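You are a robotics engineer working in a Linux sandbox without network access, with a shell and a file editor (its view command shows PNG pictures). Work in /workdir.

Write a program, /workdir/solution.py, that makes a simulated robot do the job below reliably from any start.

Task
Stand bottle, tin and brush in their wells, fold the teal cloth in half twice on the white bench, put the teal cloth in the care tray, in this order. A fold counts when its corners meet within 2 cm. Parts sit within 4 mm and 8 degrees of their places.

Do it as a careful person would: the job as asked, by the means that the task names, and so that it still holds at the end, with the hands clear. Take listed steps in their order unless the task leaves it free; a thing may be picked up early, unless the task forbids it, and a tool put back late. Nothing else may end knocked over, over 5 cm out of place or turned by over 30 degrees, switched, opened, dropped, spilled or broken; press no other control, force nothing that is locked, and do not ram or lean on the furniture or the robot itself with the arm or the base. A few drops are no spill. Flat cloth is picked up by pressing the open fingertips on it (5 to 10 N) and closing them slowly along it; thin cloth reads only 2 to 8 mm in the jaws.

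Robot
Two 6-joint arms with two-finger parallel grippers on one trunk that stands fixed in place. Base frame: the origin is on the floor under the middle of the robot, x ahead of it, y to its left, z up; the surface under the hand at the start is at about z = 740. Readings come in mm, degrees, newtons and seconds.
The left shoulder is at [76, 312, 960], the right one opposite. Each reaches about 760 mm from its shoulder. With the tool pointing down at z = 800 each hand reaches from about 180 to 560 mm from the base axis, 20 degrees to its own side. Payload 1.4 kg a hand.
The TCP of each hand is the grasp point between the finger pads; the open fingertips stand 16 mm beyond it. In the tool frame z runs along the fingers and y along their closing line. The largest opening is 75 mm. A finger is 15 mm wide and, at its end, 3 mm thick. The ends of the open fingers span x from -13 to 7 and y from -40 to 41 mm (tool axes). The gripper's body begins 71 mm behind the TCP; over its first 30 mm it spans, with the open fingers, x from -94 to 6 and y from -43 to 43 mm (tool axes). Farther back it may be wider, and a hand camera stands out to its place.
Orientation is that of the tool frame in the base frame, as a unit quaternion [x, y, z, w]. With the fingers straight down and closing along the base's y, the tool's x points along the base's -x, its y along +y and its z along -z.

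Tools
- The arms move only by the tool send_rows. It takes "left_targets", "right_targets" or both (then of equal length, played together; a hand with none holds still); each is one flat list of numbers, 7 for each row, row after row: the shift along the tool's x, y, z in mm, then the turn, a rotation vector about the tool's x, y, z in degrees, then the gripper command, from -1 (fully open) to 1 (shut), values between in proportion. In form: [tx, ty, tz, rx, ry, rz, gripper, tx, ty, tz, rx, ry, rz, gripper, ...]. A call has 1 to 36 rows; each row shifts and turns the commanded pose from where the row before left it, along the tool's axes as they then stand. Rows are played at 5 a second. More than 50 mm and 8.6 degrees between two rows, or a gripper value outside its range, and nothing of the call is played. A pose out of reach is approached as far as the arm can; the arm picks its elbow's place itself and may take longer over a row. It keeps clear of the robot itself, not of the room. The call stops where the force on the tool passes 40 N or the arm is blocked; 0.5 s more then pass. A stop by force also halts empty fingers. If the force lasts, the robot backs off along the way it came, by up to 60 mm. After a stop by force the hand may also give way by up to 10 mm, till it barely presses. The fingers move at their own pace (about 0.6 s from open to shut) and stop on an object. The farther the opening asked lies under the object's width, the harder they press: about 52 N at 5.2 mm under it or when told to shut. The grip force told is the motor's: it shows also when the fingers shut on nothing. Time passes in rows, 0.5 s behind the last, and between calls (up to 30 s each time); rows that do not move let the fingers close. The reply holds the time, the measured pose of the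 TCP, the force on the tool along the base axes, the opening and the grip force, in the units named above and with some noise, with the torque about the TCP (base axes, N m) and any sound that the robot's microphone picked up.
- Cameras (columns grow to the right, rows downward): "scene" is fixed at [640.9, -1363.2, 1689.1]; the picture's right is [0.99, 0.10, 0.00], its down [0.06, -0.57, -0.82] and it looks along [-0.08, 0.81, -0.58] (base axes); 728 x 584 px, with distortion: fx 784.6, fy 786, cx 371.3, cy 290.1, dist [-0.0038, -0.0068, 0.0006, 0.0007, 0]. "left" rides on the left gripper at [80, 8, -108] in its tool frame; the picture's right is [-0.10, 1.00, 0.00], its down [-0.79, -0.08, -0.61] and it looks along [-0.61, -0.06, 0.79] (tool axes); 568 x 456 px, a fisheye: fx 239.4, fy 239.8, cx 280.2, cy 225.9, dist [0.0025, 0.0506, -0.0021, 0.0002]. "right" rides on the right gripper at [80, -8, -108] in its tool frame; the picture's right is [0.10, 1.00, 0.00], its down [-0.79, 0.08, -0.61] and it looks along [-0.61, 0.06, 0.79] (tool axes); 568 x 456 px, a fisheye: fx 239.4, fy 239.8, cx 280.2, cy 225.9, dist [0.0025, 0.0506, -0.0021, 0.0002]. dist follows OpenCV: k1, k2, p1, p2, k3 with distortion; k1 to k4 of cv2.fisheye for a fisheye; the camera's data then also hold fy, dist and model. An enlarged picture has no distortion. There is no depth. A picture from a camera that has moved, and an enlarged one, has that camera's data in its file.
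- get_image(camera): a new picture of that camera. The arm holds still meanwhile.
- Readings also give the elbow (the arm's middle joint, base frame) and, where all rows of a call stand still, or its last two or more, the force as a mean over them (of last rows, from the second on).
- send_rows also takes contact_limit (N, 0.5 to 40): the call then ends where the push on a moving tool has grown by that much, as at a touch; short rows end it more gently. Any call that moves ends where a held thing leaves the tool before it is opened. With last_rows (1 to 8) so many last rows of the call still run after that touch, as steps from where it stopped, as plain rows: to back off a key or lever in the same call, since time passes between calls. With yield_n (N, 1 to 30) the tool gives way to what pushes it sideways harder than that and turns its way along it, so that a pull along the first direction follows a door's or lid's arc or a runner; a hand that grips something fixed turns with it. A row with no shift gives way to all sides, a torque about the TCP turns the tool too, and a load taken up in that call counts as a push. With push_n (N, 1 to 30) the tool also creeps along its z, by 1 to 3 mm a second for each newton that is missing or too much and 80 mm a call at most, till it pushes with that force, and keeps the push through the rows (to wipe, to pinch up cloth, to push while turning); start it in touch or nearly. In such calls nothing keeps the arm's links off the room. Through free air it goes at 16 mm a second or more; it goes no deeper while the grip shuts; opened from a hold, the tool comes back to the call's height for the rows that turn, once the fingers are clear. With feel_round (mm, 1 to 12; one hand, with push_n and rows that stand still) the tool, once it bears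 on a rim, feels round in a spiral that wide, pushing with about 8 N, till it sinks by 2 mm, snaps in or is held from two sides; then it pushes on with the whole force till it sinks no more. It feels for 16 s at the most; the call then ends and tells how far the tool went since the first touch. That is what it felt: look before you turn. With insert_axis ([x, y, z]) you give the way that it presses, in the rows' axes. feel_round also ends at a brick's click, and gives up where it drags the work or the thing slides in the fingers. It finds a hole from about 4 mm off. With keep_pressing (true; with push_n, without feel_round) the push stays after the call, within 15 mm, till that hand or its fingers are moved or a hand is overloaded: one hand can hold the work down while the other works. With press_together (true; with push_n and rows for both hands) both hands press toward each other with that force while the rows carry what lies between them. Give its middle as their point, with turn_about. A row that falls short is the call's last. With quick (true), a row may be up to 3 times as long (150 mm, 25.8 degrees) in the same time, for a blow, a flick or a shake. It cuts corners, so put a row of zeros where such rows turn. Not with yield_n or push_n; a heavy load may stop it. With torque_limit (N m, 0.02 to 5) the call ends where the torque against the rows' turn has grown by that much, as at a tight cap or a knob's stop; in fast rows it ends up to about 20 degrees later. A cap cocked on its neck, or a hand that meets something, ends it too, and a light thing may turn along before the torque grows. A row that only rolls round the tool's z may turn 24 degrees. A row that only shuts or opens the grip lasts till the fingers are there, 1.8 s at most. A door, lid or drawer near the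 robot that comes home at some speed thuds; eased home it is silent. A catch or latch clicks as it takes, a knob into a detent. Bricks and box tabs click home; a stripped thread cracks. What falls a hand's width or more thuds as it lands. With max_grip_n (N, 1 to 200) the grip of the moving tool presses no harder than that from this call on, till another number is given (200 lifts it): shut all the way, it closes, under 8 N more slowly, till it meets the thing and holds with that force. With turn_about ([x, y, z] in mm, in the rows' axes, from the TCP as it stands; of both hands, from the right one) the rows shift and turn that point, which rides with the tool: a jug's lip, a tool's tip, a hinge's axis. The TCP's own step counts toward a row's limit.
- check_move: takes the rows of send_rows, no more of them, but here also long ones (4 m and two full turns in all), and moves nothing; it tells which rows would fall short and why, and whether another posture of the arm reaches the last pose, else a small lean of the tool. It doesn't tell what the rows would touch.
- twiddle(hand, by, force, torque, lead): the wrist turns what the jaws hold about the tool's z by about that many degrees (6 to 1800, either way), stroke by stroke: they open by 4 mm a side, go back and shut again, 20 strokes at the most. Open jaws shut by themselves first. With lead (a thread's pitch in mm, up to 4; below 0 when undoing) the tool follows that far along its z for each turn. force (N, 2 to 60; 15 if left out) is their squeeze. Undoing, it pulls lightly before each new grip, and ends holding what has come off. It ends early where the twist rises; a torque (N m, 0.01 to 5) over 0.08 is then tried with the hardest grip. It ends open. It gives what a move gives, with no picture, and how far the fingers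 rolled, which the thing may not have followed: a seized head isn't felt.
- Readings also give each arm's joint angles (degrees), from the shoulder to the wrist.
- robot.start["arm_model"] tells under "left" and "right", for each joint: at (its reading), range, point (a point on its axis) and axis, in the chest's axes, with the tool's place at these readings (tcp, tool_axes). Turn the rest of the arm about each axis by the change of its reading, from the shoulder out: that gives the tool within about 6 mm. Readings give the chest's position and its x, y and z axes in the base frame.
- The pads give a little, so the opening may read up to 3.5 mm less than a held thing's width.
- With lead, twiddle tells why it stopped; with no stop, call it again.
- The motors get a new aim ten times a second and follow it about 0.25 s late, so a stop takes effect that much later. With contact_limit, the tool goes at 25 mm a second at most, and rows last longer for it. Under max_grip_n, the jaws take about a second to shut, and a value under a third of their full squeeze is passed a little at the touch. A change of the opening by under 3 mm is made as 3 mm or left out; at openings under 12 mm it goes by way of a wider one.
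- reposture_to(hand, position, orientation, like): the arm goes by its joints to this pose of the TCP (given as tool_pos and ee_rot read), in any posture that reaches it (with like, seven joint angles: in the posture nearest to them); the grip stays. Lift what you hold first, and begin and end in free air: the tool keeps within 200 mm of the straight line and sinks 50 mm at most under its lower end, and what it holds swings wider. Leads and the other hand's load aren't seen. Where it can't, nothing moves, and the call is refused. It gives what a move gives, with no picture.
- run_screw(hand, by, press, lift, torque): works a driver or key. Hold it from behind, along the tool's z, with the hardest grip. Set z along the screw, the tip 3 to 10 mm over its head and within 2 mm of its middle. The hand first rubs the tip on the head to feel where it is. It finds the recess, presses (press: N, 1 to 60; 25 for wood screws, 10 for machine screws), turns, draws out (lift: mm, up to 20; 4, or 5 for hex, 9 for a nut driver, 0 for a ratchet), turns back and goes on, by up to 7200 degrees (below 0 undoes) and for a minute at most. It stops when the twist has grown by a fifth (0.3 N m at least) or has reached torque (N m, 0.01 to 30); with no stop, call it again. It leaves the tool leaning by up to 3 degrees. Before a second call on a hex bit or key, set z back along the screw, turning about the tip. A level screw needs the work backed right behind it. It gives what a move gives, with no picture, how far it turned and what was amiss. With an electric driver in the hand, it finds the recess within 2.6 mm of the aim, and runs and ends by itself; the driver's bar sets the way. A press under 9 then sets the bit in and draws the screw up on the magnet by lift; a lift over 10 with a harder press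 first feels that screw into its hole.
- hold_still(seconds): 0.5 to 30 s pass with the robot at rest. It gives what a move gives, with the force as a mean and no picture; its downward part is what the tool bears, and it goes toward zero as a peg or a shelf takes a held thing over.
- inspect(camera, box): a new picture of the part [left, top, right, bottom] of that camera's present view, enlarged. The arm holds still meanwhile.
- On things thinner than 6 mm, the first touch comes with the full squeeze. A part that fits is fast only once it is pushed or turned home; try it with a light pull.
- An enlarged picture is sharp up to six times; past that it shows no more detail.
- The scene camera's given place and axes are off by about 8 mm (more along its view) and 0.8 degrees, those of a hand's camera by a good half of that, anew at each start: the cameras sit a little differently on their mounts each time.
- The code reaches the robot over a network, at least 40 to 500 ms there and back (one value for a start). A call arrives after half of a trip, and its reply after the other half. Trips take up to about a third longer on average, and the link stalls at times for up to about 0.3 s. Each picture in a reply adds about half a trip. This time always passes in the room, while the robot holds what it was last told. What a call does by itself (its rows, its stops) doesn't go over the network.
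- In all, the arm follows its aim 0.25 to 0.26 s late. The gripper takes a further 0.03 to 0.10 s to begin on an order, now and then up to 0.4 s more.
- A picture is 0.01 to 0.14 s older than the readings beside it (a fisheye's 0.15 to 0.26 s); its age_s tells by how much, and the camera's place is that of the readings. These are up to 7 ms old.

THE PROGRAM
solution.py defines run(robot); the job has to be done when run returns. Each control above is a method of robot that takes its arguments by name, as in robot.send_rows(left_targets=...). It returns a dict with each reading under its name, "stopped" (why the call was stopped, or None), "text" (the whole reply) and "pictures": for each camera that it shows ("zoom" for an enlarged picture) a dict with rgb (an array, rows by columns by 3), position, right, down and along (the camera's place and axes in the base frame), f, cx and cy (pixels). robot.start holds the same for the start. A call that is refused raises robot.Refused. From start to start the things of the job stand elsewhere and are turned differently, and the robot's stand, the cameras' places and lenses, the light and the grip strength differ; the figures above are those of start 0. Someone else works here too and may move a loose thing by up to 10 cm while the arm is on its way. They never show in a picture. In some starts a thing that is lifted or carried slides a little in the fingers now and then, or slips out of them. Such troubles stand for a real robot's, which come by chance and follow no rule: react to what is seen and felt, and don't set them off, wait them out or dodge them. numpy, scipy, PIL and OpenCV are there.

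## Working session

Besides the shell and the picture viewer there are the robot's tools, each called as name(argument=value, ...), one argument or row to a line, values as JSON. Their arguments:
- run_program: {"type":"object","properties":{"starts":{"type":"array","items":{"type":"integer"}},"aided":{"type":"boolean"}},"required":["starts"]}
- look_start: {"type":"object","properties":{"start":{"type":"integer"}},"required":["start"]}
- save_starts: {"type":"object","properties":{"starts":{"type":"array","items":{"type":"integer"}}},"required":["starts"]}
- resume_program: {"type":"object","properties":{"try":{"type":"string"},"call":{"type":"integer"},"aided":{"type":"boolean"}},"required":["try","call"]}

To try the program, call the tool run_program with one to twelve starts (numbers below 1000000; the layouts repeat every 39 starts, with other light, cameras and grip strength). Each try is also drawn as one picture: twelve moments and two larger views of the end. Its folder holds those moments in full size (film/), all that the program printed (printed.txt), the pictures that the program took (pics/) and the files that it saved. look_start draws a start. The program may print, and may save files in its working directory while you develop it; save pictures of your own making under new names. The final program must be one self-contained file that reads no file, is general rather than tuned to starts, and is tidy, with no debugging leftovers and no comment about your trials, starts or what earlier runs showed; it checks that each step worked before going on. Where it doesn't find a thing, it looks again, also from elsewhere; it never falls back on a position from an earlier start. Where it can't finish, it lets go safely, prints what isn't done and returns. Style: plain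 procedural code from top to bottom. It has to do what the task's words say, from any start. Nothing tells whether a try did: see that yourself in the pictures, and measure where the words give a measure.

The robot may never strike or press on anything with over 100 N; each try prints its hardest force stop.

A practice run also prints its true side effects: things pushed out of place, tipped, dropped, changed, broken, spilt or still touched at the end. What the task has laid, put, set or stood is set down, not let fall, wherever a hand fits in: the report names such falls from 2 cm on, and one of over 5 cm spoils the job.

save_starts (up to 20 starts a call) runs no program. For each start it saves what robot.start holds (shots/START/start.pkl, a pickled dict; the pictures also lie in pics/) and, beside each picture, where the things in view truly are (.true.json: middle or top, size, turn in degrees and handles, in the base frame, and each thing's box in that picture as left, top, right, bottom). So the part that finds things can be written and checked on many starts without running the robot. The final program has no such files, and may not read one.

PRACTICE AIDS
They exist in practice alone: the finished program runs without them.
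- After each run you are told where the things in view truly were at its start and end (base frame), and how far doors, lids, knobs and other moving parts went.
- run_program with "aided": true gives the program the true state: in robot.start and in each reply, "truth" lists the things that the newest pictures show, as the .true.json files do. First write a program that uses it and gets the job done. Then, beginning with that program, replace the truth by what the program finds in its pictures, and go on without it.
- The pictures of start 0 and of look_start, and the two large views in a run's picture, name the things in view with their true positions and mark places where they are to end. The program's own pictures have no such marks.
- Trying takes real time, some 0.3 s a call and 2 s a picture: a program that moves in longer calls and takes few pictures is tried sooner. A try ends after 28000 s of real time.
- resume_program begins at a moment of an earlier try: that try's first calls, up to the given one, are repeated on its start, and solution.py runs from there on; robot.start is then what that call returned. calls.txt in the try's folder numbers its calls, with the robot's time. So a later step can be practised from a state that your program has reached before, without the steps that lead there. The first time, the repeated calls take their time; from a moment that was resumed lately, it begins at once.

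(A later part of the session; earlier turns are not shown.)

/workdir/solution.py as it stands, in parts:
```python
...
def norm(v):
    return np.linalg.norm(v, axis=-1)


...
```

```bash
cd /workdir && cmp solution.py runs/094_start3015/solution.py && echo same && python3 - <<'E'
import numpy as np
R={3011:([505,-194],[505,-252],[506,-334],[395,-275],[[436,-201,746],[434,-202,747],[437,-210,754],[428,-199,745]]),
3012:([556,-93],[556,-153],[555,-235],[445,-175],[[481,-93,746],[481,-94,748],[481,-100,750],[476,-91,745]]),
3013:([554,-194],[554,-253],[555,-335],[445,-275],[[474,-199,746],[472,-200,748],[473,-205,751],[467,-198,745]]),
3014:([605,-244],[605,-302],[606,-383],[495,-325],[[529,-246,746],[523,-245,748],[522,-252,751],[522,-246,745]]),
3015:([505,-294],[504,-352],[504,-432],[395,-375],[[433,-292,746],[433,-295,748],[432,-300,752],[425,-291,745]]),
3016:([504,-244],[503,-303],[506,-385],[395,-325],[[427,-251,746],[420,-247,747],[426,-254,752],[422,-250,745]]),
3017:([504,-294],[505,-352],[505,-432],[395,-375],[[427,-303,746],[422,-300,747],[424,-308,755],[419,-301,745]]),
3018:([505,-244],[504,-302],[505,-383],[395,-325],[[424,-251,746],[420,-249,747],[422,-255,751],[418,-250,745]]),
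3019:([504,-244],[505,-301],[504,-384],[395,-325],[[432,-248,746],[428,-248,748],[430,-254,750],[423,-246,745]]),
3020:([505,-144],[505,-203],[505,-284],[395,-225],[[443,-150,746],[442,-152,748],[440,-156,753],[435,-147,745]]),
3021:([605,-244],[606,-302],[604,-385],[495,-325],[[532,-252,746],[521,-247,748],[524,-252,749],[526,-251,745]]),
3022:([506,-144],[507,-203],[505,-284],[396,-226],[[441,-151,746],[435,-147,747],[437,-153,754],[436,-148,745]])}
W=np.array([[110,81.5],[110,23.5],[110,-58.5]])
for k,(b,t,r,tr,c) in R.items():
    o=np.linalg.norm(np.array([b,t,r])-tr-W,axis=1); c=np.array(c,float)
    print(k,o.round(1),np.linalg.norm(c[:,None]-c[None],axis=2).max().round(1))
E
for s in 3015 3016 3011; do echo $s; ls runs/094_start$s/pics | wc -l; done; ls runs/094_start3015/film
```

```text
same
3011 [0.5 0.5 1.1] 16.8
3012 [1.1 1.8 1.5] 11.4
3013 [1.1 1.8 1.5] 11.0
3014 [0.5 0.5 1.1] 10.5
3015 [0.5 1.1 1.8] 13.4
3016 [1.1 2.5 1.8] 10.5
3017 [1.1 0.5 1.5] 13.2
3018 [0.5 1.1 0.5] 8.8
3019 [1.1 0.5 1.1] 11.7
3020 [0.5 1.5 0.5] 13.0
3021 [0.5 1.1 1.8] 12.2
3022 [0.5 1.1 1.1] 10.3
3015
328
3016
226
3011
224
00_0s.png
01_29s.png
02_52s.png
03_101s.png
04_140s.png
05_196s.png
06_262s.png
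07_368s.png
08_488s.png
09_580s.png
10_662s.png
11_705s.png
```

View /workdir/runs/094_start3015/film.png

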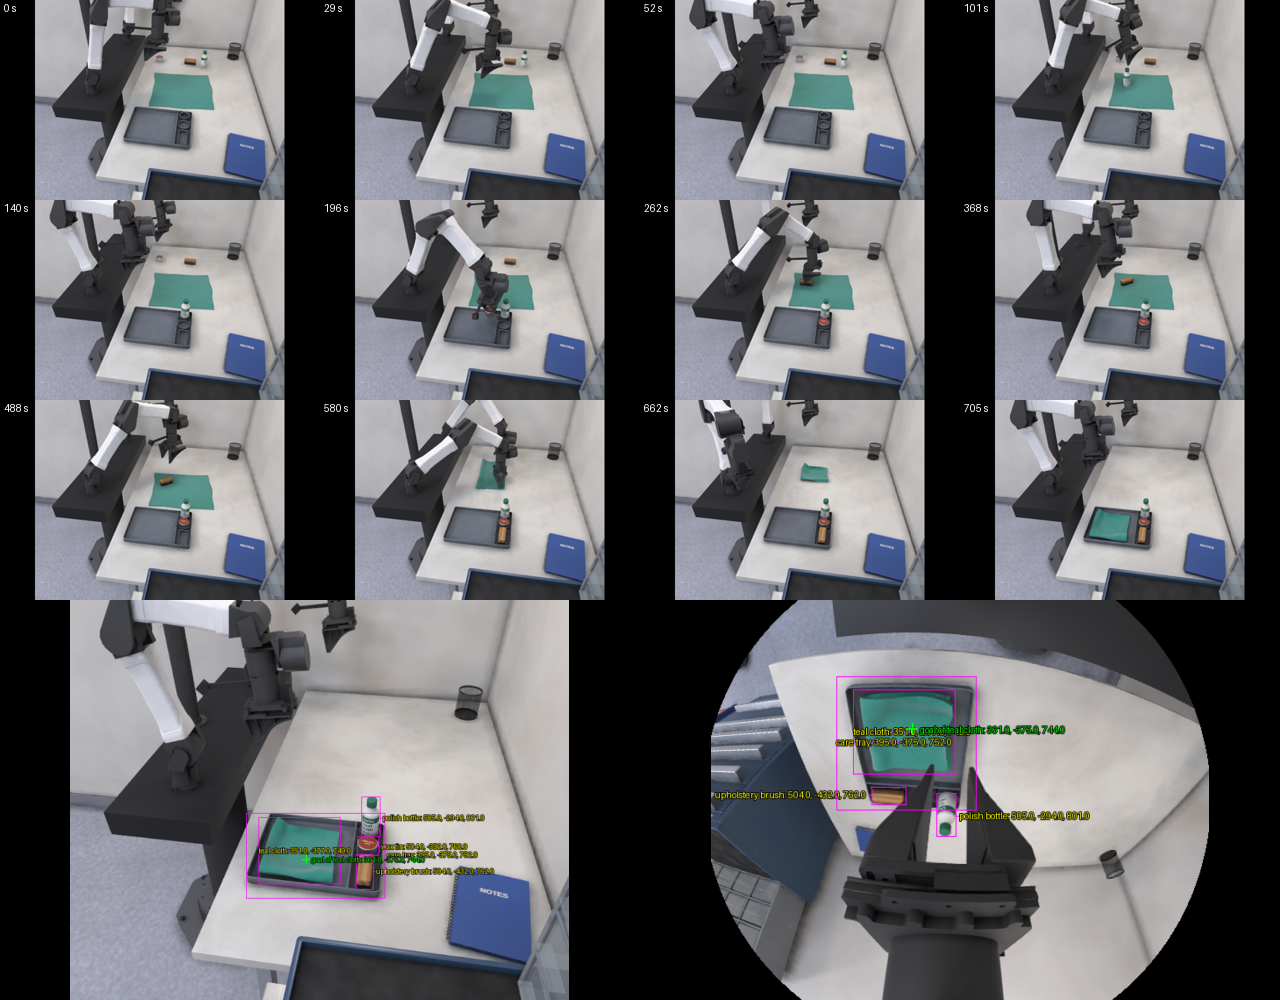

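```bash
cd /workdir && awk '$2>235 && $2<545' runs/094_start3015/calls.txt | awk '{printf "%s:%s:%s ", $1,$2,substr($4,1,4)}' | fold -w 220; echo; ls runs/094_start3015/pics | grep png | tr '\n' ' ' | fold -w 220; cat dev/mont.py
```

```text
205:235.6:send 206:237.2:send 207:238.6:send 208:239.9:send 209:240.7:send 210:240.9:get_ 211:241.1:insp 212:242.5:send 213:243.3:send 214:244.6:send 215:245.5:send 216:246.7:send 217:248.2:send 218:252.4:send 219:253.5:
send 220:256.9:send 221:257.8:send 222:257.9:get_ 223:258.1:insp 224:259.5:send 225:260.4:send 226:260.5:get_ 227:260.7:insp 228:262.1:send 229:263.1:send 230:263.2:insp 231:264.2:send 232:265.1:send 233:266.3:send 234:2
67.6:send 235:268.6:send 236:268.7:insp 237:275.4:send 238:277.7:send 239:279.6:send 240:281.9:send 241:283.7:send 242:284.8:send 243:284.9:get_ 244:285.2:insp 245:285.4:insp 246:285.9:insp 247:290.4:send 248:292.4:send 
249:294.3:send 250:296.4:send 251:298.0:send 252:298.9:send 253:299.0:get_ 254:299.2:insp 255:300.5:send 256:301.5:send 257:302.8:send 258:303.6:send 259:304.9:send 260:306.3:send 261:309.2:send 262:309.3:insp 263:311.6:
send 264:314.2:send 265:315.1:send 266:315.2:get_ 267:315.4:insp 268:316.8:send 269:317.7:send 270:317.8:get_ 271:318.0:insp 272:319.4:send 273:320.3:send 274:320.4:insp 275:321.4:send 276:322.6:send 277:323.9:send 278:3
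24.7:send 279:324.9:insp 280:329.5:send 281:331.7:send 282:333.5:send 283:335.4:send 284:337.2:send 285:338.1:send 286:338.2:get_ 287:338.4:insp 288:338.7:insp 289:339.2:insp 290:345.6:send 291:347.8:send 292:349.7:send 
293:352.0:send 294:353.8:send 295:354.9:send 296:355.0:get_ 297:355.2:insp 298:356.5:send 299:357.3:send 300:358.6:send 301:359.4:send 302:360.6:send 303:362.1:send 304:365.8:send 305:365.9:insp 306:368.2:send 307:371.7:
send 308:372.5:send 309:372.7:get_ 310:372.9:insp 311:374.3:send 312:375.1:send 313:375.2:get_ 314:375.5:insp 315:376.8:send 316:377.9:send 317:378.0:insp 318:379.0:send 319:379.8:send 320:381.1:send 321:382.3:send 322:3
83.4:send 323:383.5:insp 324:389.6:send 325:392.0:send 326:393.8:send 327:396.1:send 328:397.9:send 329:399.0:send 330:399.1:get_ 331:399.3:insp 332:399.6:insp 333:400.1:insp 334:406.4:send 335:408.4:send 336:410.3:send 
337:412.4:send 338:414.0:send 339:415.0:send 340:415.1:get_ 341:415.4:insp 342:416.6:send 343:417.4:send 344:418.7:send 345:419.5:send 346:420.8:send 347:422.2:send 348:425.5:send 349:425.6:insp 350:427.8:send 351:430.7:
send 352:431.5:send 353:431.6:get_ 354:431.9:insp 355:433.2:send 356:434.1:send 357:434.2:get_ 358:434.4:insp 359:435.8:send 360:436.8:send 361:437.0:insp 362:437.9:send 363:439.2:send 364:440.4:send 365:441.3:send 366:4
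41.4:insp 367:446.1:send 368:448.2:send 369:450.1:send 370:452.1:send 371:453.9:send 372:454.8:send 373:454.9:get_ 374:455.1:insp 375:455.4:insp 376:455.8:insp 377:462.2:send 378:464.4:send 379:466.3:send 380:468.5:send 
381:470.4:send 382:471.2:send 383:471.4:get_ 384:471.6:insp 385:472.9:send 386:473.9:send 387:475.0:send 388:475.8:send 389:477.1:send 390:478.5:send 391:482.2:send 392:482.3:insp 393:484.5:send 394:488.0:send 395:488.8:
send 396:489.0:get_ 397:489.2:insp 398:490.6:send 399:491.4:send 400:491.6:get_ 401:491.8:insp 402:493.1:send 403:494.2:send 404:494.3:insp 405:495.3:send 406:496.1:send 407:497.4:send 408:498.6:send 409:499.5:send 410:4
99.6:insp 411:506.0:send 412:508.2:send 413:510.1:send 414:512.4:send 415:514.2:send 416:515.1:send 417:515.2:get_ 418:515.5:insp 419:515.8:insp 420:517.2:send 421:518.1:send 422:518.9:send 423:520.0:send 424:521.0:send 
425:522.2:send 426:523.7:send 427:523.8:get_ 428:524.0:insp 429:527.8:send 430:527.9:get_ 431:528.2:insp 432:532.2:send 433:533.2:send 434:534.4:send 435:535.5:send 436:536.4:send 437:537.2:send 438:539.3:send 439:543.1:
send 440:544.4:send 
000_left.png 000_right.png 000_scene.png 001_scene.png 003_scene.png 004_zoom.png 005_zoom.png 009_left.png 012_left.png 016_left.png 019_left.png 023_left.png 028_right.png 031_right.png 035_right.png 038_right.png 042_
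right.png 044_zoom.png 045_scene.png 046_zoom.png 047_scene.png 048_zoom.png 049_scene.png 050_zoom.png 051_scene.png 052_zoom.png 057_left.png 058_zoom.png 062_left.png 063_zoom.png 066_zoom.png 071_zoom.png 072_zoom.pn
g 081_left.png 082_zoom.png 096_right.png 097_zoom.png 100_right.png 101_zoom.png 105_zoom.png 110_zoom.png 119_right.png 120_zoom.png 121_zoom.png 130_right.png 131_zoom.png 133_scene.png 134_zoom.png 138_left.png 140_z
oom.png 143_left.png 144_zoom.png 147_zoom.png 152_zoom.png 160_left.png 161_zoom.png 162_zoom.png 175_right.png 176_zoom.png 179_right.png 180_zoom.png 183_zoom.png 188_zoom.png 196_right.png 197_zoom.png 198_zoom.png 2
07_right.png 208_zoom.png 210_scene.png 211_zoom.png 215_left.png 216_zoom.png 220_left.png 221_zoom.png 224_zoom.png 230_zoom.png 238_left.png 239_zoom.png 251_right.png 252_zoom.png 255_right.png 256_zoom.png 260_zoom.
png 266_zoom.png 274_right.png 275_zoom.png 276_zoom.png 277_zoom.png 285_right.png 286_zoom.png 295_zoom.png 299_right.png 300_zoom.png 303_right.png 304_zoom.png 307_zoom.png 312_zoom.png 320_right.png 321_zoom.png 322
_zoom.png 323_zoom.png 331_right.png 332_zoom.png 340_zoom.png 345_right.png 346_zoom.png 349_right.png 350_zoom.png 353_zoom.png 359_zoom.png 367_right.png 368_zoom.png 369_zoom.png 370_zoom.png 378_right.png 379_zoom.p
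ng 387_zoom.png 391_right.png 392_zoom.png 396_right.png 397_zoom.png 400_zoom.png 405_zoom.png 412_right.png 413_zoom.png 414_zoom.png 415_zoom.png 423_right.png 424_zoom.png 432_zoom.png 437_right.png 438_zoom.png 441_
right.png 442_zoom.png 445_zoom.png 451_zoom.png 459_right.png 460_zoom.png 461_zoom.png 469_right.png 470_zoom.png 472_scene.png 473_zoom.png 487_scene.png 488_zoom.png 492_zoom.png 493_left.png 494_right.png 506_zoom.p
ng 508_left.png 509_right.png 526_scene.png 527_zoom.png 531_zoom.png 532_left.png 546_zoom.png 548_left.png 569_scene.png 570_zoom.png 572_zoom.png 577_zoom.png 578_right.png 593_scene.png 594_zoom.png import sys,cv2,numpy as np
d=sys.argv[1]; names=sys.argv[2].split(','); w=int(sys.argv[3]) if len(sys.argv)>3 else 400; cols=1600//w
ims=[]
for n in names:
    i=cv2.imread(f'{d}/pics/{n}.png'); k=min(w/i.shape[1],w*.8/i.shape[0]); im=np.zeros((int(w*.8),w,3),np.uint8)
    j=cv2.resize(i,(int(i.shape[1]*k),int(i.shape[0]*k)),interpolation=cv2.INTER_AREA); im[:j.shape[0],:j.shape[1]]=j[:im.shape[0],:im.shape[1]]
    cv2.putText(im,n,(4,18),0,.6,(0,0,255),2); ims.append(im)
while len(ims)%cols: ims.append(ims[0]*0)
cv2.imwrite('/workdir/dev/m.png',np.vstack([np.hstack(ims[i:i+cols]) for i in range(0,len(ims),cols)]))
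```

```bash
cd /workdir && wc -l src/*.py && grep -n "^def " src/e*.py src/d*.py src/g*.py
```

```text
   155 src/a_kin.py
   170 src/b_move.py
   176 src/c_see.py
   393 src/d_survey.py
   250 src/e_plan.py
   244 src/e_things.py
   319 src/e_wells.py
   524 src/f_cloth.py
    43 src/g_run.py
   159 src/y_dev.py
  2433 total
src/e_plan.py:15:def outside(points, pose, block):
src/e_plan.py:24:def hand_points(side, opening):
src/e_plan.py:38:def thing_points(name):
src/e_plan.py:43:def points_at(name, pose):
src/e_plan.py:47:def tray_gap(points, height=24.0):
src/e_plan.py:51:def free_space(points, spare=(), tray=True):
src/e_plan.py:57:def wrist_points(side, pose):
src/e_plan.py:64:def clearance(side, pose, opening, target=None):
src/e_plan.py:71:def backed(pose, by):
src/e_plan.py:75:def raised(pose, by):
src/e_plan.py:79:def within(pose, other):
src/e_plan.py:84:def onto(pose, local):
src/e_plan.py:88:def hand_for(place, held):
src/e_plan.py:94:def standing(p, yaw=0.0):
src/e_plan.py:98:def upright(place):
src/e_plan.py:102:def middle_of(name, place):
src/e_plan.py:106:def grip_on(place, yaw, pitch, height):
src/e_plan.py:114:def worth(side, name, pose, opening, lift):
src/e_plan.py:127:def long_axis(name, place):
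src/e_plan.py:132:def yaws_for(side, name, place):
src/e_plan.py:138:def places_for(side, name, goal, held):
src/e_plan.py:153:def best_place(side, name, goal, held, lift):
src/e_plan.py:164:def best_grip(side, name, goals, lift):
src/e_plan.py:183:def handover_spots():
src/e_plan.py:192:def way_gap(side, poses, opening, name=None, held=None):
src/e_plan.py:204:def carry_way(side, name, held, start, end, sag):
src/e_plan.py:227:def over(side, pose):
src/e_plan.py:239:def go_to(robot, goals):
src/e_things.py:5:def lathe(profile):
src/e_things.py:9:def brush_back(hx=40.0, hy=15.4, bottom=16.3, top=36.0, r=5.3):
src/e_things.py:15:def share(c, i, j):
src/e_things.py:19:def lid_shade(c):
src/e_things.py:23:def wood_shade(c):
src/e_things.py:28:def cap_shade(c):
src/e_things.py:32:def body_shade(c):
src/e_things.py:44:def is_green(c):
src/e_things.py:48:def is_pale(c):
src/e_things.py:52:def is_red(c):
src/e_things.py:56:def is_wood(c):
src/e_things.py:60:def is_plain(c):
src/e_things.py:64:def hoops(rings, hx=0.0, hy=0.0):
src/e_things.py:83:def rests(name, toppled):
src/e_things.py:91:def spot_thing(cam, name, places, toppled=False):
src/e_things.py:117:def silhouette(cam, pose, points, count=90):
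src/e_things.py:131:def shifted(pose, x, axes, pivot):
src/e_things.py:137:def fit_edges(cam, pose, edges, spread, axes, pivot, reaches):
src/e_things.py:155:def robust(count):
src/e_things.py:164:def fit_thing(cam, name, pose, spread, axes=np.eye(3), pivot=None, reaches=(5, 3, 1.5, 0.8), sunk=-1.0):
src/e_things.py:183:def well_of(name):
src/e_things.py:188:def covers(cam, name, pose):
src/e_things.py:195:def rim_of(name):
src/e_things.py:202:def tray_ridges():
src/e_things.py:210:def fit_well(cam, name, hidden, guess, span):
src/e_wells.py:14:def zoom_on(robot, camera, points, margin):
src/e_wells.py:18:def refit(robot, camera, name, pose):
src/e_wells.py:33:def search(robot, camera, name, places):
src/e_wells.py:50:def find_thing(robot, name):
src/e_wells.py:67:def look_again(robot, side, name):
src/e_wells.py:76:def shift_with(grip, name, old, new):
src/e_wells.py:83:def holds(side):
src/e_wells.py:87:def seen_in_hand(robot, side, name, held):
src/e_wells.py:103:def back_off(robot, side, name):
src/e_wells.py:108:def pick(robot, side, name, grip):
src/e_wells.py:136:def sag_of(side):
src/e_wells.py:140:def hoist(robot, side, name, held):
src/e_wells.py:150:def bear(robot, side, way):
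src/e_wells.py:159:def bring(robot, side, name, held, goal, lift):
src/e_wells.py:185:def poise(robot, side, pose):
src/e_wells.py:194:def lower(robot, side, pose, heights, home=True):
src/e_wells.py:208:def release(robot, side, name, home=True):
src/e_wells.py:225:def set_down(robot, side, name, held, goal):
src/e_wells.py:239:def offset_from(cam, place, pose):
src/e_wells.py:245:def seen_well(robot, side, name, held, guess, span):
src/e_wells.py:253:def nearest_place(side, name, goal, held, lift):
src/e_wells.py:257:def seat(robot, name, held):
src/e_wells.py:289:def stand_in_well(robot, name):
src/d_survey.py:16:def in_tray(tray, points):
src/d_survey.py:21:def tray_edges():
src/d_survey.py:31:def tray_hits(cam, tray, reach, rims=True):
src/d_survey.py:48:def spot_tray(cam):
src/d_survey.py:71:def fit_tray(cam, tray, reaches):
src/d_survey.py:84:def cloth_mask(cam):
src/d_survey.py:93:def cloth_rim(cam, step=2.0):
src/d_survey.py:109:def rim_tangents(points):
src/d_survey.py:113:def cloth_hits(cam, points, tangents, reach):
src/d_survey.py:120:def rim_corner(points, ok, toward):
src/d_survey.py:138:def rim_corners(points, ok):
src/d_survey.py:145:def side_lengths(corners):
src/d_survey.py:149:def hides(side, pose, points):
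src/d_survey.py:157:def park_pose(side, points, rank=0):
src/d_survey.py:165:def patch(centre, half):
src/d_survey.py:169:def bench_points(half=(240, 480), step=60.0):
src/d_survey.py:173:def park(robot, sides, points=None, rank=0):
src/d_survey.py:181:def survey(robot):
src/d_survey.py:227:def finger_points(opening):
src/d_survey.py:234:def hand_mask(cam):
src/d_survey.py:249:def behind_hand(cam, uv):
src/d_survey.py:253:def spot_fingertip(cam, guess):
src/d_survey.py:269:def sight(cam, rough):
src/d_survey.py:302:def learn(cam):
src/d_survey.py:332:def calibrate(robot, side):
src/d_survey.py:345:def tray_support(cam, tray):
src/d_survey.py:351:def find_tray(robot):
src/d_survey.py:374:def cloth_in_place(robot):
src/d_survey.py:380:def get_bearings(robot):
src/g_run.py:9:def do_job(robot):
src/g_run.py:24:def let_go(robot):
src/g_run.py:35:def run(robot):
```

```bash
cd /workdir && python3 dev/mont.py runs/094_start3015 274_right,275_zoom,276_zoom,277_zoom,285_right,286_zoom,295_zoom,320_right,321_zoom,322_zoom,323_zoom,332_zoom,367_right,368_zoom,369_zoom,370_zoom,459_right,460_zoom,461_zoom,470_zoom 400; grep -v '#DEV' src/e_wells.py
```

```text
# ---------------------------------------------------------------- standing the things in their wells

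# How far a thing may be from where it is thought to be: on a level top, anyhow, and in the fingers.
ON_LEVEL = np.array([6, 6, 1.5, 1.5, 1.5, 8])
ANYHOW = np.array([10, 10, 8, 10, 10, 10])
IN_HAND = np.array([5, 1, 5, 1.5, 8, 1.5])
WIDE = (12, 7, 4, 2, 1)
# How far toward the camera's side of its well each thing is aimed.
AIM_AHEAD = {'bottle': 0.0, 'tin': 0.0, 'brush': 1.5}


def zoom_on(robot, camera, points, margin):
    return close_up(robot, camera, np.concatenate([points + margin * d for d in np.r_[np.eye(3), -np.eye(3)]]))


def refit(robot, camera, name, pose):
    """The pose of a thing that lies free near pose, fitted in an enlarged picture; None where it is not there."""
    cam = zoom_on(robot, camera, points_at(name, pose), 14.0)
    sunk = WELLS[name][2] if norm(pose[0] - well_of(name)[0]) < 10 else -1.0
    found, agree = fit_thing(cam, name, pose, ON_LEVEL, reaches=WIDE[1:], sunk=sunk)
    if agree < 0.75:
        other, better = fit_thing(cam, name, pose, ANYHOW, reaches=WIDE, sunk=sunk)
        if better > max(agree + 0.15, 0.7):
            found, agree = other, better
    points = points_at(name, found)
    enough = 0.65 if name == 'tin' and not upright(found) else 0.55
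    return found if agree > enough and -10 < points[:, 2].min() - BENCH < (32 if tray_gap(points) < 10 else 13) else None


def search(robot, camera, name, places):
    """Looks for a thing at these places in a new picture. Gives its pose or None."""
    cam = picture(robot, camera)
    for toppled in (False,) if name == 'brush' else (False, True):
        left = places
        for _ in range(3):
            guess, score = spot_thing(cam, name, left, toppled)
            if score < 0.55:
                break
            found = refit(robot, camera, name, guess)
            if found:
                return found
            left = left[norm(left - at(middle_of(name, guess), BENCH)) > 20]
    return None


def find_thing(robot, name):
    """Looks for a thing all over the bench, with the scene camera and then from the hands. Gives whether it found it."""
    views = [('scene', None)] + [(s, leaned(s, (at(arm_base(s) + r * along(a * SIGN[s]), BENCH + 205), tool(a * SIGN[s] + turn))))
                                 for s in SIDES for r, a, turn in ((260, 0, 0), (400, 10, 0), (400, -25, 40), (300, -50, 0))]
    for camera, pose in views:
        park(robot, [s for s in SIDES if s != camera])
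        if pose:
            travel(robot, {camera: pose})
            wait(robot, [camera])
        found = search(robot, camera, name, bench_points((480, 720), 3.0))
        if found:
            S['things'][name] = found
            return True
    S['things'].pop(name, None)
    return False


def look_again(robot, side, name):
    """Looks from a hand for a thing at or round its last place. Gives whether it found it."""
    pose = S['things'][name]
    picture(robot, side)
    found = refit(robot, side, name, pose) or search(robot, side, name, level_grid(at(pose[0], BENCH), (140, 140), 2.5).reshape(-1, 3))
    S['things'][name] = found or pose
    return found is not None


def shift_with(grip, name, old, new):
    """The hand's pose after a thing has turned out to lie at new instead of old."""
    axes = long_axis(name, old), long_axis(name, new)
    turn = rotv([0, 0, 0 if axes[0] is None or axes[1] is None else wrap(heading(axes[1]) - heading(axes[0]), 180)])
    return middle_of(name, new) + turn @ (grip[0] - middle_of(name, old)), turn @ grip[1]


def holds(side):
    return width(side) > 8 and squeeze(side) > 15


def seen_in_hand(robot, side, name, held):
    """The pose of a held thing in the hand, which it may have slid or turned in."""
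    hand = where(side)
    pose, pads = onto(hand, held), hand[0] + 8 * hand[1][:, 2]
    cam = zoom_on(robot, side, points_at(name, pose), 8.0)
    fits = [fit_thing(cam, name, pose, IN_HAND, hand[1], pads)]
    if fits[0][1] < 0.7:
        drops = range(0, 70, 10) if name == 'bottle' else (0, 8)
        cam = zoom_on(robot, side, np.r_[points_at(name, pose), points_at(name, raised(pose, -drops[-1]))], 18.0)
        guesses = [shifted(raised(pose, -drop), np.array([0, 0, 0, 0, turn, 0.0]), hand[1], pads) for drop in drops for turn in (0, -14, 14)]
        fits += [fit_thing(cam, name, guess, 2 * IN_HAND, hand[1], pads, WIDE) for guess in guesses]
    pose, agree = max(fits, key=lambda f: f[1])
    return within(hand, pose) if agree > 0.5 else held


def back_off(robot, side, name):
    take_up([side], 0.5)
    move(robot, {side: leaned(side, backed(where(side), BACK_OFF[name]), 0.0, 12)}, step=12)


def pick(robot, side, name, grip):
    """Takes hold of a thing, looking at it on the way there. Gives its pose in the hand, or None."""
    planned, aim = S['things'][name], grip
    set_grip(robot, [side], 75)
    for stage in ('over', 'before', 'at'):
        before = backed(aim, BACK_OFF[name])
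        if stage == 'at':
            found = not any(correct(robot, {side: backed(aim, by)}, step=12.0) for by in (14.0, 1.0))
            found = found and refit(robot, side, name, S['things'][name])
            S['things'][name] = found or S['things'][name]
        else:
            go_to(robot, {side: over(side, before) if stage == 'over' else before})
            wait(robot, [side])
            found = look_again(robot, side, name) or stage == 'over'
        last, aim = aim, shift_with(grip, name, planned, S['things'][name])
        if not found or row_count(last, aim, 12.0, 8.0) > 1 or upright(planned) != upright(S['things'][name]):
            return back_off(robot, side, name) if stage == 'at' else None
    settle(robot, {side: aim}, 1.3, 2)
    held = within(where(side), found)
    set_grip(robot, [side], 0)
    if not holds(side):
        wait(robot, [side], 2)
    if not holds(side) or abs(width(side) - THICKNESS[name]) > 7:
        set_grip(robot, [side], 75, 2)
        return back_off(robot, side, name)
    return held[0] - [0, middle_of(name, held)[1], 0], held[1]


def sag_of(side):
    return max((S['aim'][side][0] - reading(side)[0])[2], 0.0)


def hoist(robot, side, name, held):
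    """Lifts a held thing just clear of the bench, or of the tray where that is under it. Gives the hand's pose there."""
    points = points_at(name, onto(where(side), held))
    pose = raised(where(side), max(BENCH + (36 if tray_gap(points, 999.0) < 12 else CLEAR[name]) - points[:, 2].min(), 0.0))
    for _ in range(3):
        if where(side)[0][2] < pose[0][2] - 4 and holds(side):
            move(robot, {side: leaned(side, raised(pose, sag_of(side)), 1.0, 24)}, step=8)
    return pose


def bear(robot, side, way):
    """Takes a loaded hand through poses, two at a time. Gives whether it got there with the jaws as wide as before."""
    opening = width(side)
    for k in range(0, len(way), 2):
        if move(robot, {side: way[k:k + 2]}, step=22) or abs(width(side) - opening) > 1.2:
            return False
    return True


def bring(robot, side, name, held, goal, lift):
    """Carries a held thing to lift over goal. Gives its pose in the hand, or None where it is lost, and whether it got there."""
    for _ in range(6):
        start = hoist(robot, side, name, held)
        if not holds(side):
            break
        held = seen_in_hand(robot, side, name, held)
        if points_at(name, onto(where(side), held))[:, 2].min() < BENCH + 9:
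            continue
        value, _, pose = best_place(side, name, goal, held, lift)
        if value < -8 and goal[1] is not None:
            break
        end = raised(pose, lift)
        if bear(robot, side, carry_way(side, name, held, start, end, sag_of(side))):
            correct(robot, {side: leaned(side, end, 3.0, 10)})
        if not holds(side):
            break
        picture(robot, side)
        held = seen_in_hand(robot, side, name, held)
        if norm(onto(where(side), held)[0] - goal[0] - lift * UP) < 16:
            return held, True
    if not holds(side):
        S['things'][name] = standing(at(onto(where(side), held)[0], BENCH), heading(onto(where(side), held)[1][:, 0]))
    return held if holds(side) else None, False


def poise(robot, side, pose):
    """Corrects a hand till it rests closely over pose, unless something holds it up."""
    for tried in range(8):
        off = where(side)[0] - pose[0]
        if off[2] > 7 or (off[2] < 2.5 and norm(off[:2]) < 0.8 + 0.15 * tried):
            break
        correct(robot, {side: pose}, 0.7)


def lower(robot, side, pose, heights, home=True):
    """Lets a loaded hand down through heights over pose, righting it on the way, and then home. Gives how far over pose it stays."""
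    for height in heights:
        correct(robot, {side: raised(pose, height)}, step=6.0)
        if (reading(side)[0] - S['aim'][side][0])[2] > 12:
            break
    else:
        if home:
            nudge(robot, {side: (pose[0][2] - 3 - where(side)[0][2]) * UP}, step=3.5, contact_limit=25)
        else:
            poise(robot, side, raised(pose, heights[-1]))
    return where(side)[0][2] - pose[0][2]


def release(robot, side, name, home=True):
    """Lets the ground bear the load of a thing that is home, opens and draws back."""
    if home:
        here, there = S['aim'][side], raised(reading(side), -1.5)
        rows = straight(here, there, 1 + int(row_count(here, there, 5.0, 2.0)))
        play(robot, {side: [(*pose, S['grip'][side]) for pose in rows]})

    # Fingers that open against the tray's walls would drag it along, so they rise till they open freely.
    for _ in range(3):
        set_grip(robot, [side], THICKNESS[name] + 14, 2)
        if width(side) > THICKNESS[name] + 12:
            break
        set_grip(robot, [side], width(side) - 3)
        nudge(robot, {side: 16 * UP}, step=4.0)
    back_off(robot, side, name)


def set_down(robot, side, name, held, goal):
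    """Stands a held thing at a free place, or straight under the hand where it can't get there. Gives whether it stands."""
    held, there = bring(robot, side, name, held, goal, CLEAR[name])
    if held:
        pose = best_place(side, name, goal, held, CLEAR[name])[2]
        if not there:
            pose = raised(where(side), BENCH - points_at(name, onto(where(side), held))[:, 2].min())
        lower(robot, side, pose, (10, 4))
        foot, axes = onto(where(side), held)
        S['things'][name] = standing(at(foot, CLOTH_LEVEL), heading(axes[:, 0]))
        release(robot, side, name)
    return held is not None


def offset_from(cam, place, pose):
    """How far pose lies beside place, once it is slid along the line of sight to the level of place."""
    line = pose[0] - cam['position']
    return pose[0] - place[0] - line * (pose[0][2] - place[0][2]) / line[2]


def seen_well(robot, side, name, held, guess, span):
    """The pose of the well under a held thing with the picture that shows it; None where it is not there."""
    cam = zoom_on(robot, side, np.r_[around(guess, 36, 20), points_at(name, (guess, well_of(name)[1]))[::3]], 9.0)
    well, agree = fit_well(cam, name, covers(cam, name, onto(where(side), held)), guess, span)
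    return (standing(well[0], heading(well[1][:, 0])) if agree > 0.6 else None), cam


def nearest_place(side, name, goal, held, lift):
    return min(places_for(side, name, goal, held), key=lambda option: row_count(where(side), raised(option[1], lift), 10.0, 1.0))


def seat(robot, name, held):
    """Stands the thing in the right hand in its well, else on the cloth. Gives whether it has set it down."""
    side, depth = 'right', WELLS[name][2] - 4
    for attempt in range(4):
        held, there = bring(robot, side, name, held, well_of(name), 34)
        well = seen_well(robot, side, name, held, well_of(name)[0], 9.0)[0] if there else None
        if not well:
            break
        pose = nearest_place(side, name, well, held, 34)[1]
        pose = pose[0] + AIM_AHEAD[name] * unit(at(pose[1][:, 0], 0.0)) + min(attempt, 1) * 1.5 * along(120 * attempt), pose[1]

        # The brush has play in its well, and would skid off the middle if it were pressed home.
        home = name != 'brush'
        short = lower(robot, side, pose, (26, depth + 5, depth + 1.5) + (() if home else (8, 3)), home)
        if home and 3 < short < depth - 4:
            nudge(robot, {side: -8 * UP}, step=2.0)
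        if holds(side) and short < depth - 4:
            release(robot, side, name, home)
            S['things'][name] = well
            if look_again(robot, side, name):
                off = offset_from(S[side + '_view'], well, S['things'][name])
                if norm(off) < 7 and S['things'][name][1][2, 2] > np.cos(np.radians(6)):
                    S['things'][name] = well_of(name)
                    S['seated'].append(name)
            return True
    return held is not None and set_down(robot, side, name, held, handover_spots()[0])


def stand_in_well(robot, name):
    """Takes a thing to its well, by way of the cloth where the right hand can't do it alone. Gives whether it is there."""
    known = handed = False
    for _ in range(12):
        if not known and not find_thing(robot, name):
            break
        side = 'right'
        value, grip, goal = best_grip(side, name, [well_of(name)], 34)
        if value < (-8 if handed else 2):
            options = [(*best_grip(s, name, handover_spots(), CLEAR[name]), s) for s in SIDES]
            value, grip, goal, side = max(options, key=lambda option: option[0])
        if value < -12:
            break
        park(robot, [s for s in SIDES if s != side])
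        planned = S['things'][name]
        held = pick(robot, side, name, grip)
        if not held:
            known, handed = norm(S['things'][name][0] - planned[0]) > 12, False
            S['missed'] += [] if known else [(side, grip)]
            continue
        known = handed = seat(robot, name, held) if goal[1] is not None else set_down(robot, side, name, held, goal)
        if name in S['seated']:
            return True
        if not known:
            set_grip(robot, [side], 75)
            go_to(robot, {side: over(side, where(side))})
            known = look_again(robot, side, name)
        if goal[1] is not None:
            find_tray(robot)
    return False
```

View /workdir/dev/m.png

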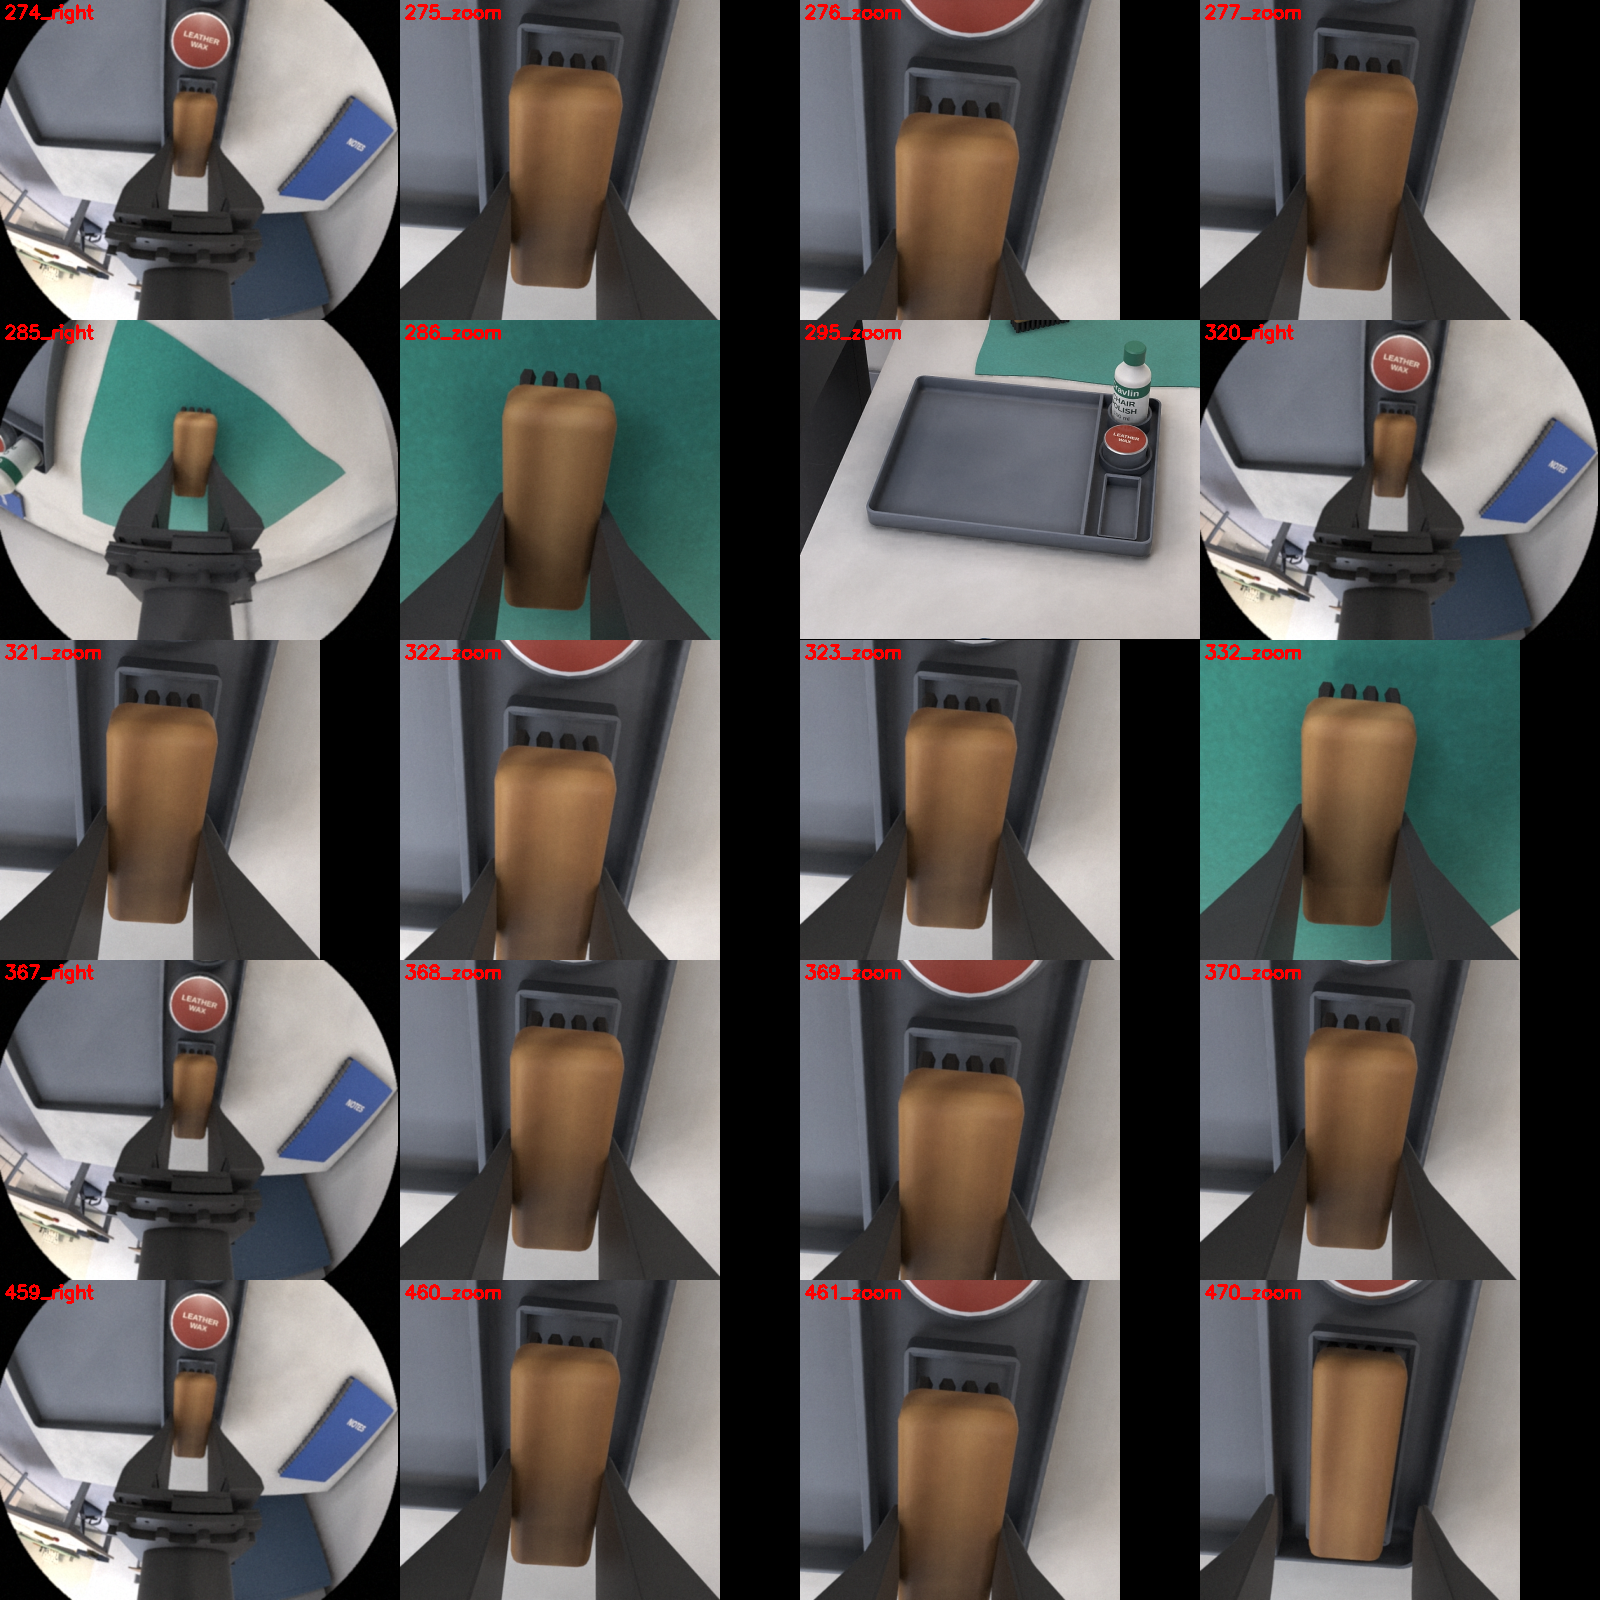

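```bash
cd /workdir && sed -n 110,244p src/e_things.py; grep -n "#DEV" src/e_wells.py | cut -c1-260; cat dev/mk.sh dev/m20.py; cat dev/lib.py; ls -t dev/*.py | head -20
```

```text
                feet, score = feet[score > 0.25], score[score > 0.25]
        if len(feet) and score.max() > best[1]:
            peak = (score > score.max() - 0.02) & (norm(feet - feet[np.argmax(score)]) < 10)
            best = (feet[peak].mean(0), R), score.max()
    return best


def silhouette(cam, pose, points, count=90):
    """Points on the outline of a convex part, in its own frame, with their pixels and inward normals."""
    uv = project(cam, points @ pose[1].T + pose[0])
    hull = cv2.convexHull(uv.astype(np.float32), returnPoints=False)[:, 0]
    hull = np.r_[hull, hull[0]]
    arc = np.r_[0, np.cumsum(norm(np.diff(uv[hull], axis=0)))]
    marks = np.linspace(0, arc[-1], count, endpoint=False)
    local = np.stack([np.interp(marks, arc, points[hull, i]) for i in range(3)], -1)
    uv = project(cam, local @ pose[1].T + pose[0])
    t = unit(np.roll(uv, -1, 0) - np.roll(uv, 1, 0))
    n = np.stack([-t[:, 1], t[:, 0]], -1)
    return local, uv, n * np.sign(np.sum((uv.mean(0) - uv) * n))


def shifted(pose, x, axes, pivot):
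    """The pose shifted by x[:3] and turned about pivot by x[3:], both along axes."""
    turn = rotv(axes @ x[3:])
    return pivot + turn @ (pose[0] - pivot) + axes @ x[:3], turn @ pose[1]


def fit_edges(cam, pose, edges, spread, axes, pivot, reaches):
    """Fits a pose to what edges finds. Gives it and the share of the edges in view that agree."""
    scale = cam['f'] / norm(pivot - cam['position'])
    x, agree = np.zeros(6), 0.0

    def misfit(x):
        p, R = shifted(pose, x, axes, pivot)
        return np.r_[np.sum((project(cam, local @ R.T + p) - hits) * n, 1) / blur, 2 * x / spread]
    for reach in reaches:
        local, hits, n, sought = edges(shifted(pose, x, axes, pivot), max(reach * scale, 1.5))
        if len(local) < 15:
            return pose, 0.0
        blur = max(0.5, reach * scale / 4)
        fit = least_squares(misfit, x, loss=robust(len(local)), x_scale=spread, max_nfev=20)
        x, agree = fit.x, np.sum(np.abs(fit.fun[:-6]) < 2) / sought
    return shifted(pose, x, axes, pivot), agree


def robust(count):
    """A loss that forgives outliers among the first residuals, but not among the rest."""
    def loss(z):
        out = np.array([np.log1p(z), 1 / (1 + z), -1 / (1 + z) ** 2])
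        out[:, count:] = z[count:], np.ones(len(z) - count), np.zeros(len(z) - count)
        return out
    return loss


def fit_thing(cam, name, pose, spread, axes=np.eye(3), pivot=None, reaches=(5, 3, 1.5, 0.8), sunk=-1.0):
    """Fits a thing's pose to its outline, of which what lies under sunk is hidden. Gives it and the share that agrees."""
    parts = TIN_FROM_BELOW if name == 'tin' and (cam['position'] - pose[0]) @ pose[1][:, 2] < 38 else PARTS[name]
    shades = [shade(colours(cam)) for _, shade, _ in parts]

    def edges(pose, reach):
        found, sought = [], 0
        for (points, shade, top), image in zip(parts, shades):
            local, uv, n = silhouette(cam, pose, points)
            hits, rise = steepest(cam, image, uv, n, reach, either=shade is body_shade)
            shown = (local[:, 2] < top) & (local[:, 2] > sunk) & in_view(cam, uv) & ~behind_hand(cam, uv)
            ok = shown & (rise > 0.014)
            found.append((local[ok], hits[ok], n[ok]))
            sought += shown.sum()
        return (*(np.concatenate(column) for column in zip(*found)), max(sought, 45))
    pivot = pose[0] + 0.5 * BLOCKS[name][-1][4] * pose[1][:, 2] if pivot is None else pivot
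    return fit_edges(cam, pose, edges, np.asarray(spread, float), axes, pivot, reaches)


def well_of(name):
    """The pose of a thing that stands in its well."""
    return standing(in_tray(S['tray'], [*WELLS[name][:2], 4.0]), S['tray'][2] + 90)


def covers(cam, name, pose):
    """The part of a picture that a thing at pose covers."""
    mask = np.zeros(cam['rgb'].shape[:2], np.uint8)
    uv = project(cam, (thing_points(name) * [1.06, 1.06, 1.02] - 0.5 * UP) @ pose[1].T + pose[0])
    return cv2.fillConvexPoly(mask, cv2.convexHull(np.round(uv).astype(np.int32)), 1)


def rim_of(name):
    """Points on both edges of a well's rim, in the tray's frame, and the directions in which the rim lies from them."""
    x, y, z, hx, hy, r = WELLS[name]
    rim, inward = rounded_box(hx, hy, r, 2.5)
    return np.r_[rim, rim + (1.7 if name == 'brush' else 2.55) * inward] + [x, y, z], np.r_[inward, -inward]


def tray_ridges():
    """The same for all the light ridges of the tray."""
    wall, inward = rounded_box(TRAY_HALF[0] - 5, TRAY_HALF[1] - 5, 7.0, 2.5)
    divider = np.array([[77.5, y, 24.0] for y in np.arange(-104, 105, 2.5)])
    parts = [rim_of(name) for name in WELLS] + [(wall + 23.5 * UP, -inward), (divider, np.tile([-1.0, 0, 0], (len(divider), 1)))]
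    return [np.concatenate(column) for column in zip(*parts)]


def fit_well(cam, name, hidden, guess, span):
    """The pose of a well within span of guess, from the light ridge of its rim, and the share of the rim that agrees."""
    light = np.log(cv2.GaussianBlur(colours(cam).mean(2), (0, 0), 0.8) + 0.03)
    hidden, well = hidden | hand_mask(cam), well_of(name)

    def shows(uv):
        return in_view(cam, uv) & (sample(hidden, uv) == 0)
    points, toward = tray_ridges()
    near = (norm(points[:, :2] - WELLS[name][:2]) < 62) & shows(project(cam, in_tray(S['tray'], points)))
    if near.sum() < 30:
        return well, 0.0
    shifts = np.concatenate([level_grid(guess - well[0] + z * UP, (span, span), 0.6).reshape(-1, 1, 3) for z in (-2.0, 0.0, 2.0)])
    on, off = (project(cam, in_tray(S['tray'], points[near] + d * toward[near]) + shifts) for d in (0.9, -0.9))
    shown = shows(on) & shows(off)
    rises = np.tanh(3 * (sample(light, on) - sample(light, off))) * shown

    # Little shows of the brush's well, so the long walls round it count less.
    weights = np.where((points[near, 2] == WELLS[name][2]) | (name != 'brush'), 1.0, 0.3)
    score, shifts = rises @ weights / (shown @ weights + 0.2 * weights.sum()), shifts[:, 0]
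    points, toward = rim_of(name)
    local, toward = (in_tray(S['tray'], points) - well[0]) @ well[1], toward @ rotv([0, 0, 90])

    def edges(pose, reach):
        points = local @ pose[1].T + pose[0]
        hits, n, rise = edge_search(cam, light, points, np.cross(toward, UP) @ pose[1].T, toward @ pose[1].T, reach)
        shown = shows(project(cam, points))
        ok = shown & (rise > 0.008)
        return local[ok], hits[ok], n[ok], max(shown.sum(), 50)
    fits, sight_line = [], unit(well[0] - cam['position'])
    for _ in range(5 if span > 5 else 2):
        shift = shifts[np.argmax(score)]
        fits.append(fit_edges(cam, (well[0] + shift, well[1]), edges, np.array([4, 4, 3, 0.7, 0.7, 2.0]), np.eye(3),
                              well[0] + local.mean(0)[2] * UP, (1.5, 1.0, 0.6)))
        score[norm(np.cross(shifts - shift, sight_line)) < 2.2] = -np.inf
    return max(fits, key=lambda f: f[1])
27:    log_fit('free', name, found, [agree])  #DEV
40:            log('spot', name, camera, toppled, None if guess is None else guess[0], score)  #DEV
99:    log_fit('held', name, pose, [fits[0][1], agree], within(held, within(hand, pose)))  #DEV
249:    log_fit('well', name, well, [agree], within(well_of(name), well))  #DEV
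273:        log('short', short, where(side)[0] - pose[0])  #DEV
275:            picture(robot, side, [200, 100, 360, 260])  #DEV
276:            log('before release', truth(NAMES[name]))  #DEV
281:                log('seated?', off, S['things'][name][0][2] - well[0][2], vec_of(within(well, S['things'][name])[1]))  #DEV
300:        log('PLAN', name, side, value, S['things'][name][0], goal[0])  #DEV
#!/bin/bash
# dev build: parts + dev helpers + given main
cd /workdir; cat src/[a-x]_*.py src/y_dev.py "$@" > solution.py; python3 -m py_compile solution.py && wc -l solution.py
python3 dev/dups.py


job = run


def run(robot):
    try:
        job(robot)
    finally:
        finish_dev()
import glob,os,json
_cwd=os.getcwd(); os.makedirs('/tmp/w',exist_ok=True); _src=''.join(open(f).read() for f in sorted(glob.glob('/workdir/src/[a-y]_*.py'))); os.chdir('/tmp/w'); open('/tmp/w/all.py','w').write(_src); exec(compile(_src,'/tmp/w/all.py','exec')); os.chdir(_cwd)
np.set_printoptions(suppress=True,precision=1,linewidth=200)
def load_run(d):
    D=pickle.load(open(d+'/dev.pkl','rb')); files=sorted(f for f in glob.glob(d+'/pics/*.png') if not os.path.basename(f).startswith('000'))
    out=[]
    for (n,name,cam,tr),f in zip(D['pics'],files):
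        cam=dict(cam); cam['rgb']=cv2.imread(f)[:,:,::-1].copy(); cam['n']=n; cam['name']=name; cam['truth']=tr; cam['file']=f
        if 'model' not in cam and name!='scene' and 'white' not in cam: cam['white']=white_of([c for c in out if c['name']==name and 'model' in c][-1])
        out.append(cam)
    return out,D['S']
def show(ims,cols=3,w=500,name='/workdir/dev/last.png'):
    DEV['snaps']=ims; sheet(cols,w,name)
def dots(im,uv,col=(255,0,0),r=1.0):
    for u,v in np.asarray(uv).reshape(-1,2):
        if abs(u)<1e4 and abs(v)<1e4: cv2.circle(im,(int(u*16),int(v*16)),int(r*16),col,-1,16,4)
    return im
dev/a83.py
dev/a82.py
dev/final_v2.py
dev/a81.py
dev/dups.py
dev/a80.py
dev/a79.py
dev/a78.py
dev/e_wells_centre.py
dev/a77.py
dev/a76.py
dev/a75.py
dev/a74.py
dev/a73.py
dev/a72.py
dev/a71.py
dev/m41.py
dev/a70.py
dev/final_v1.py
dev/mont.py
```

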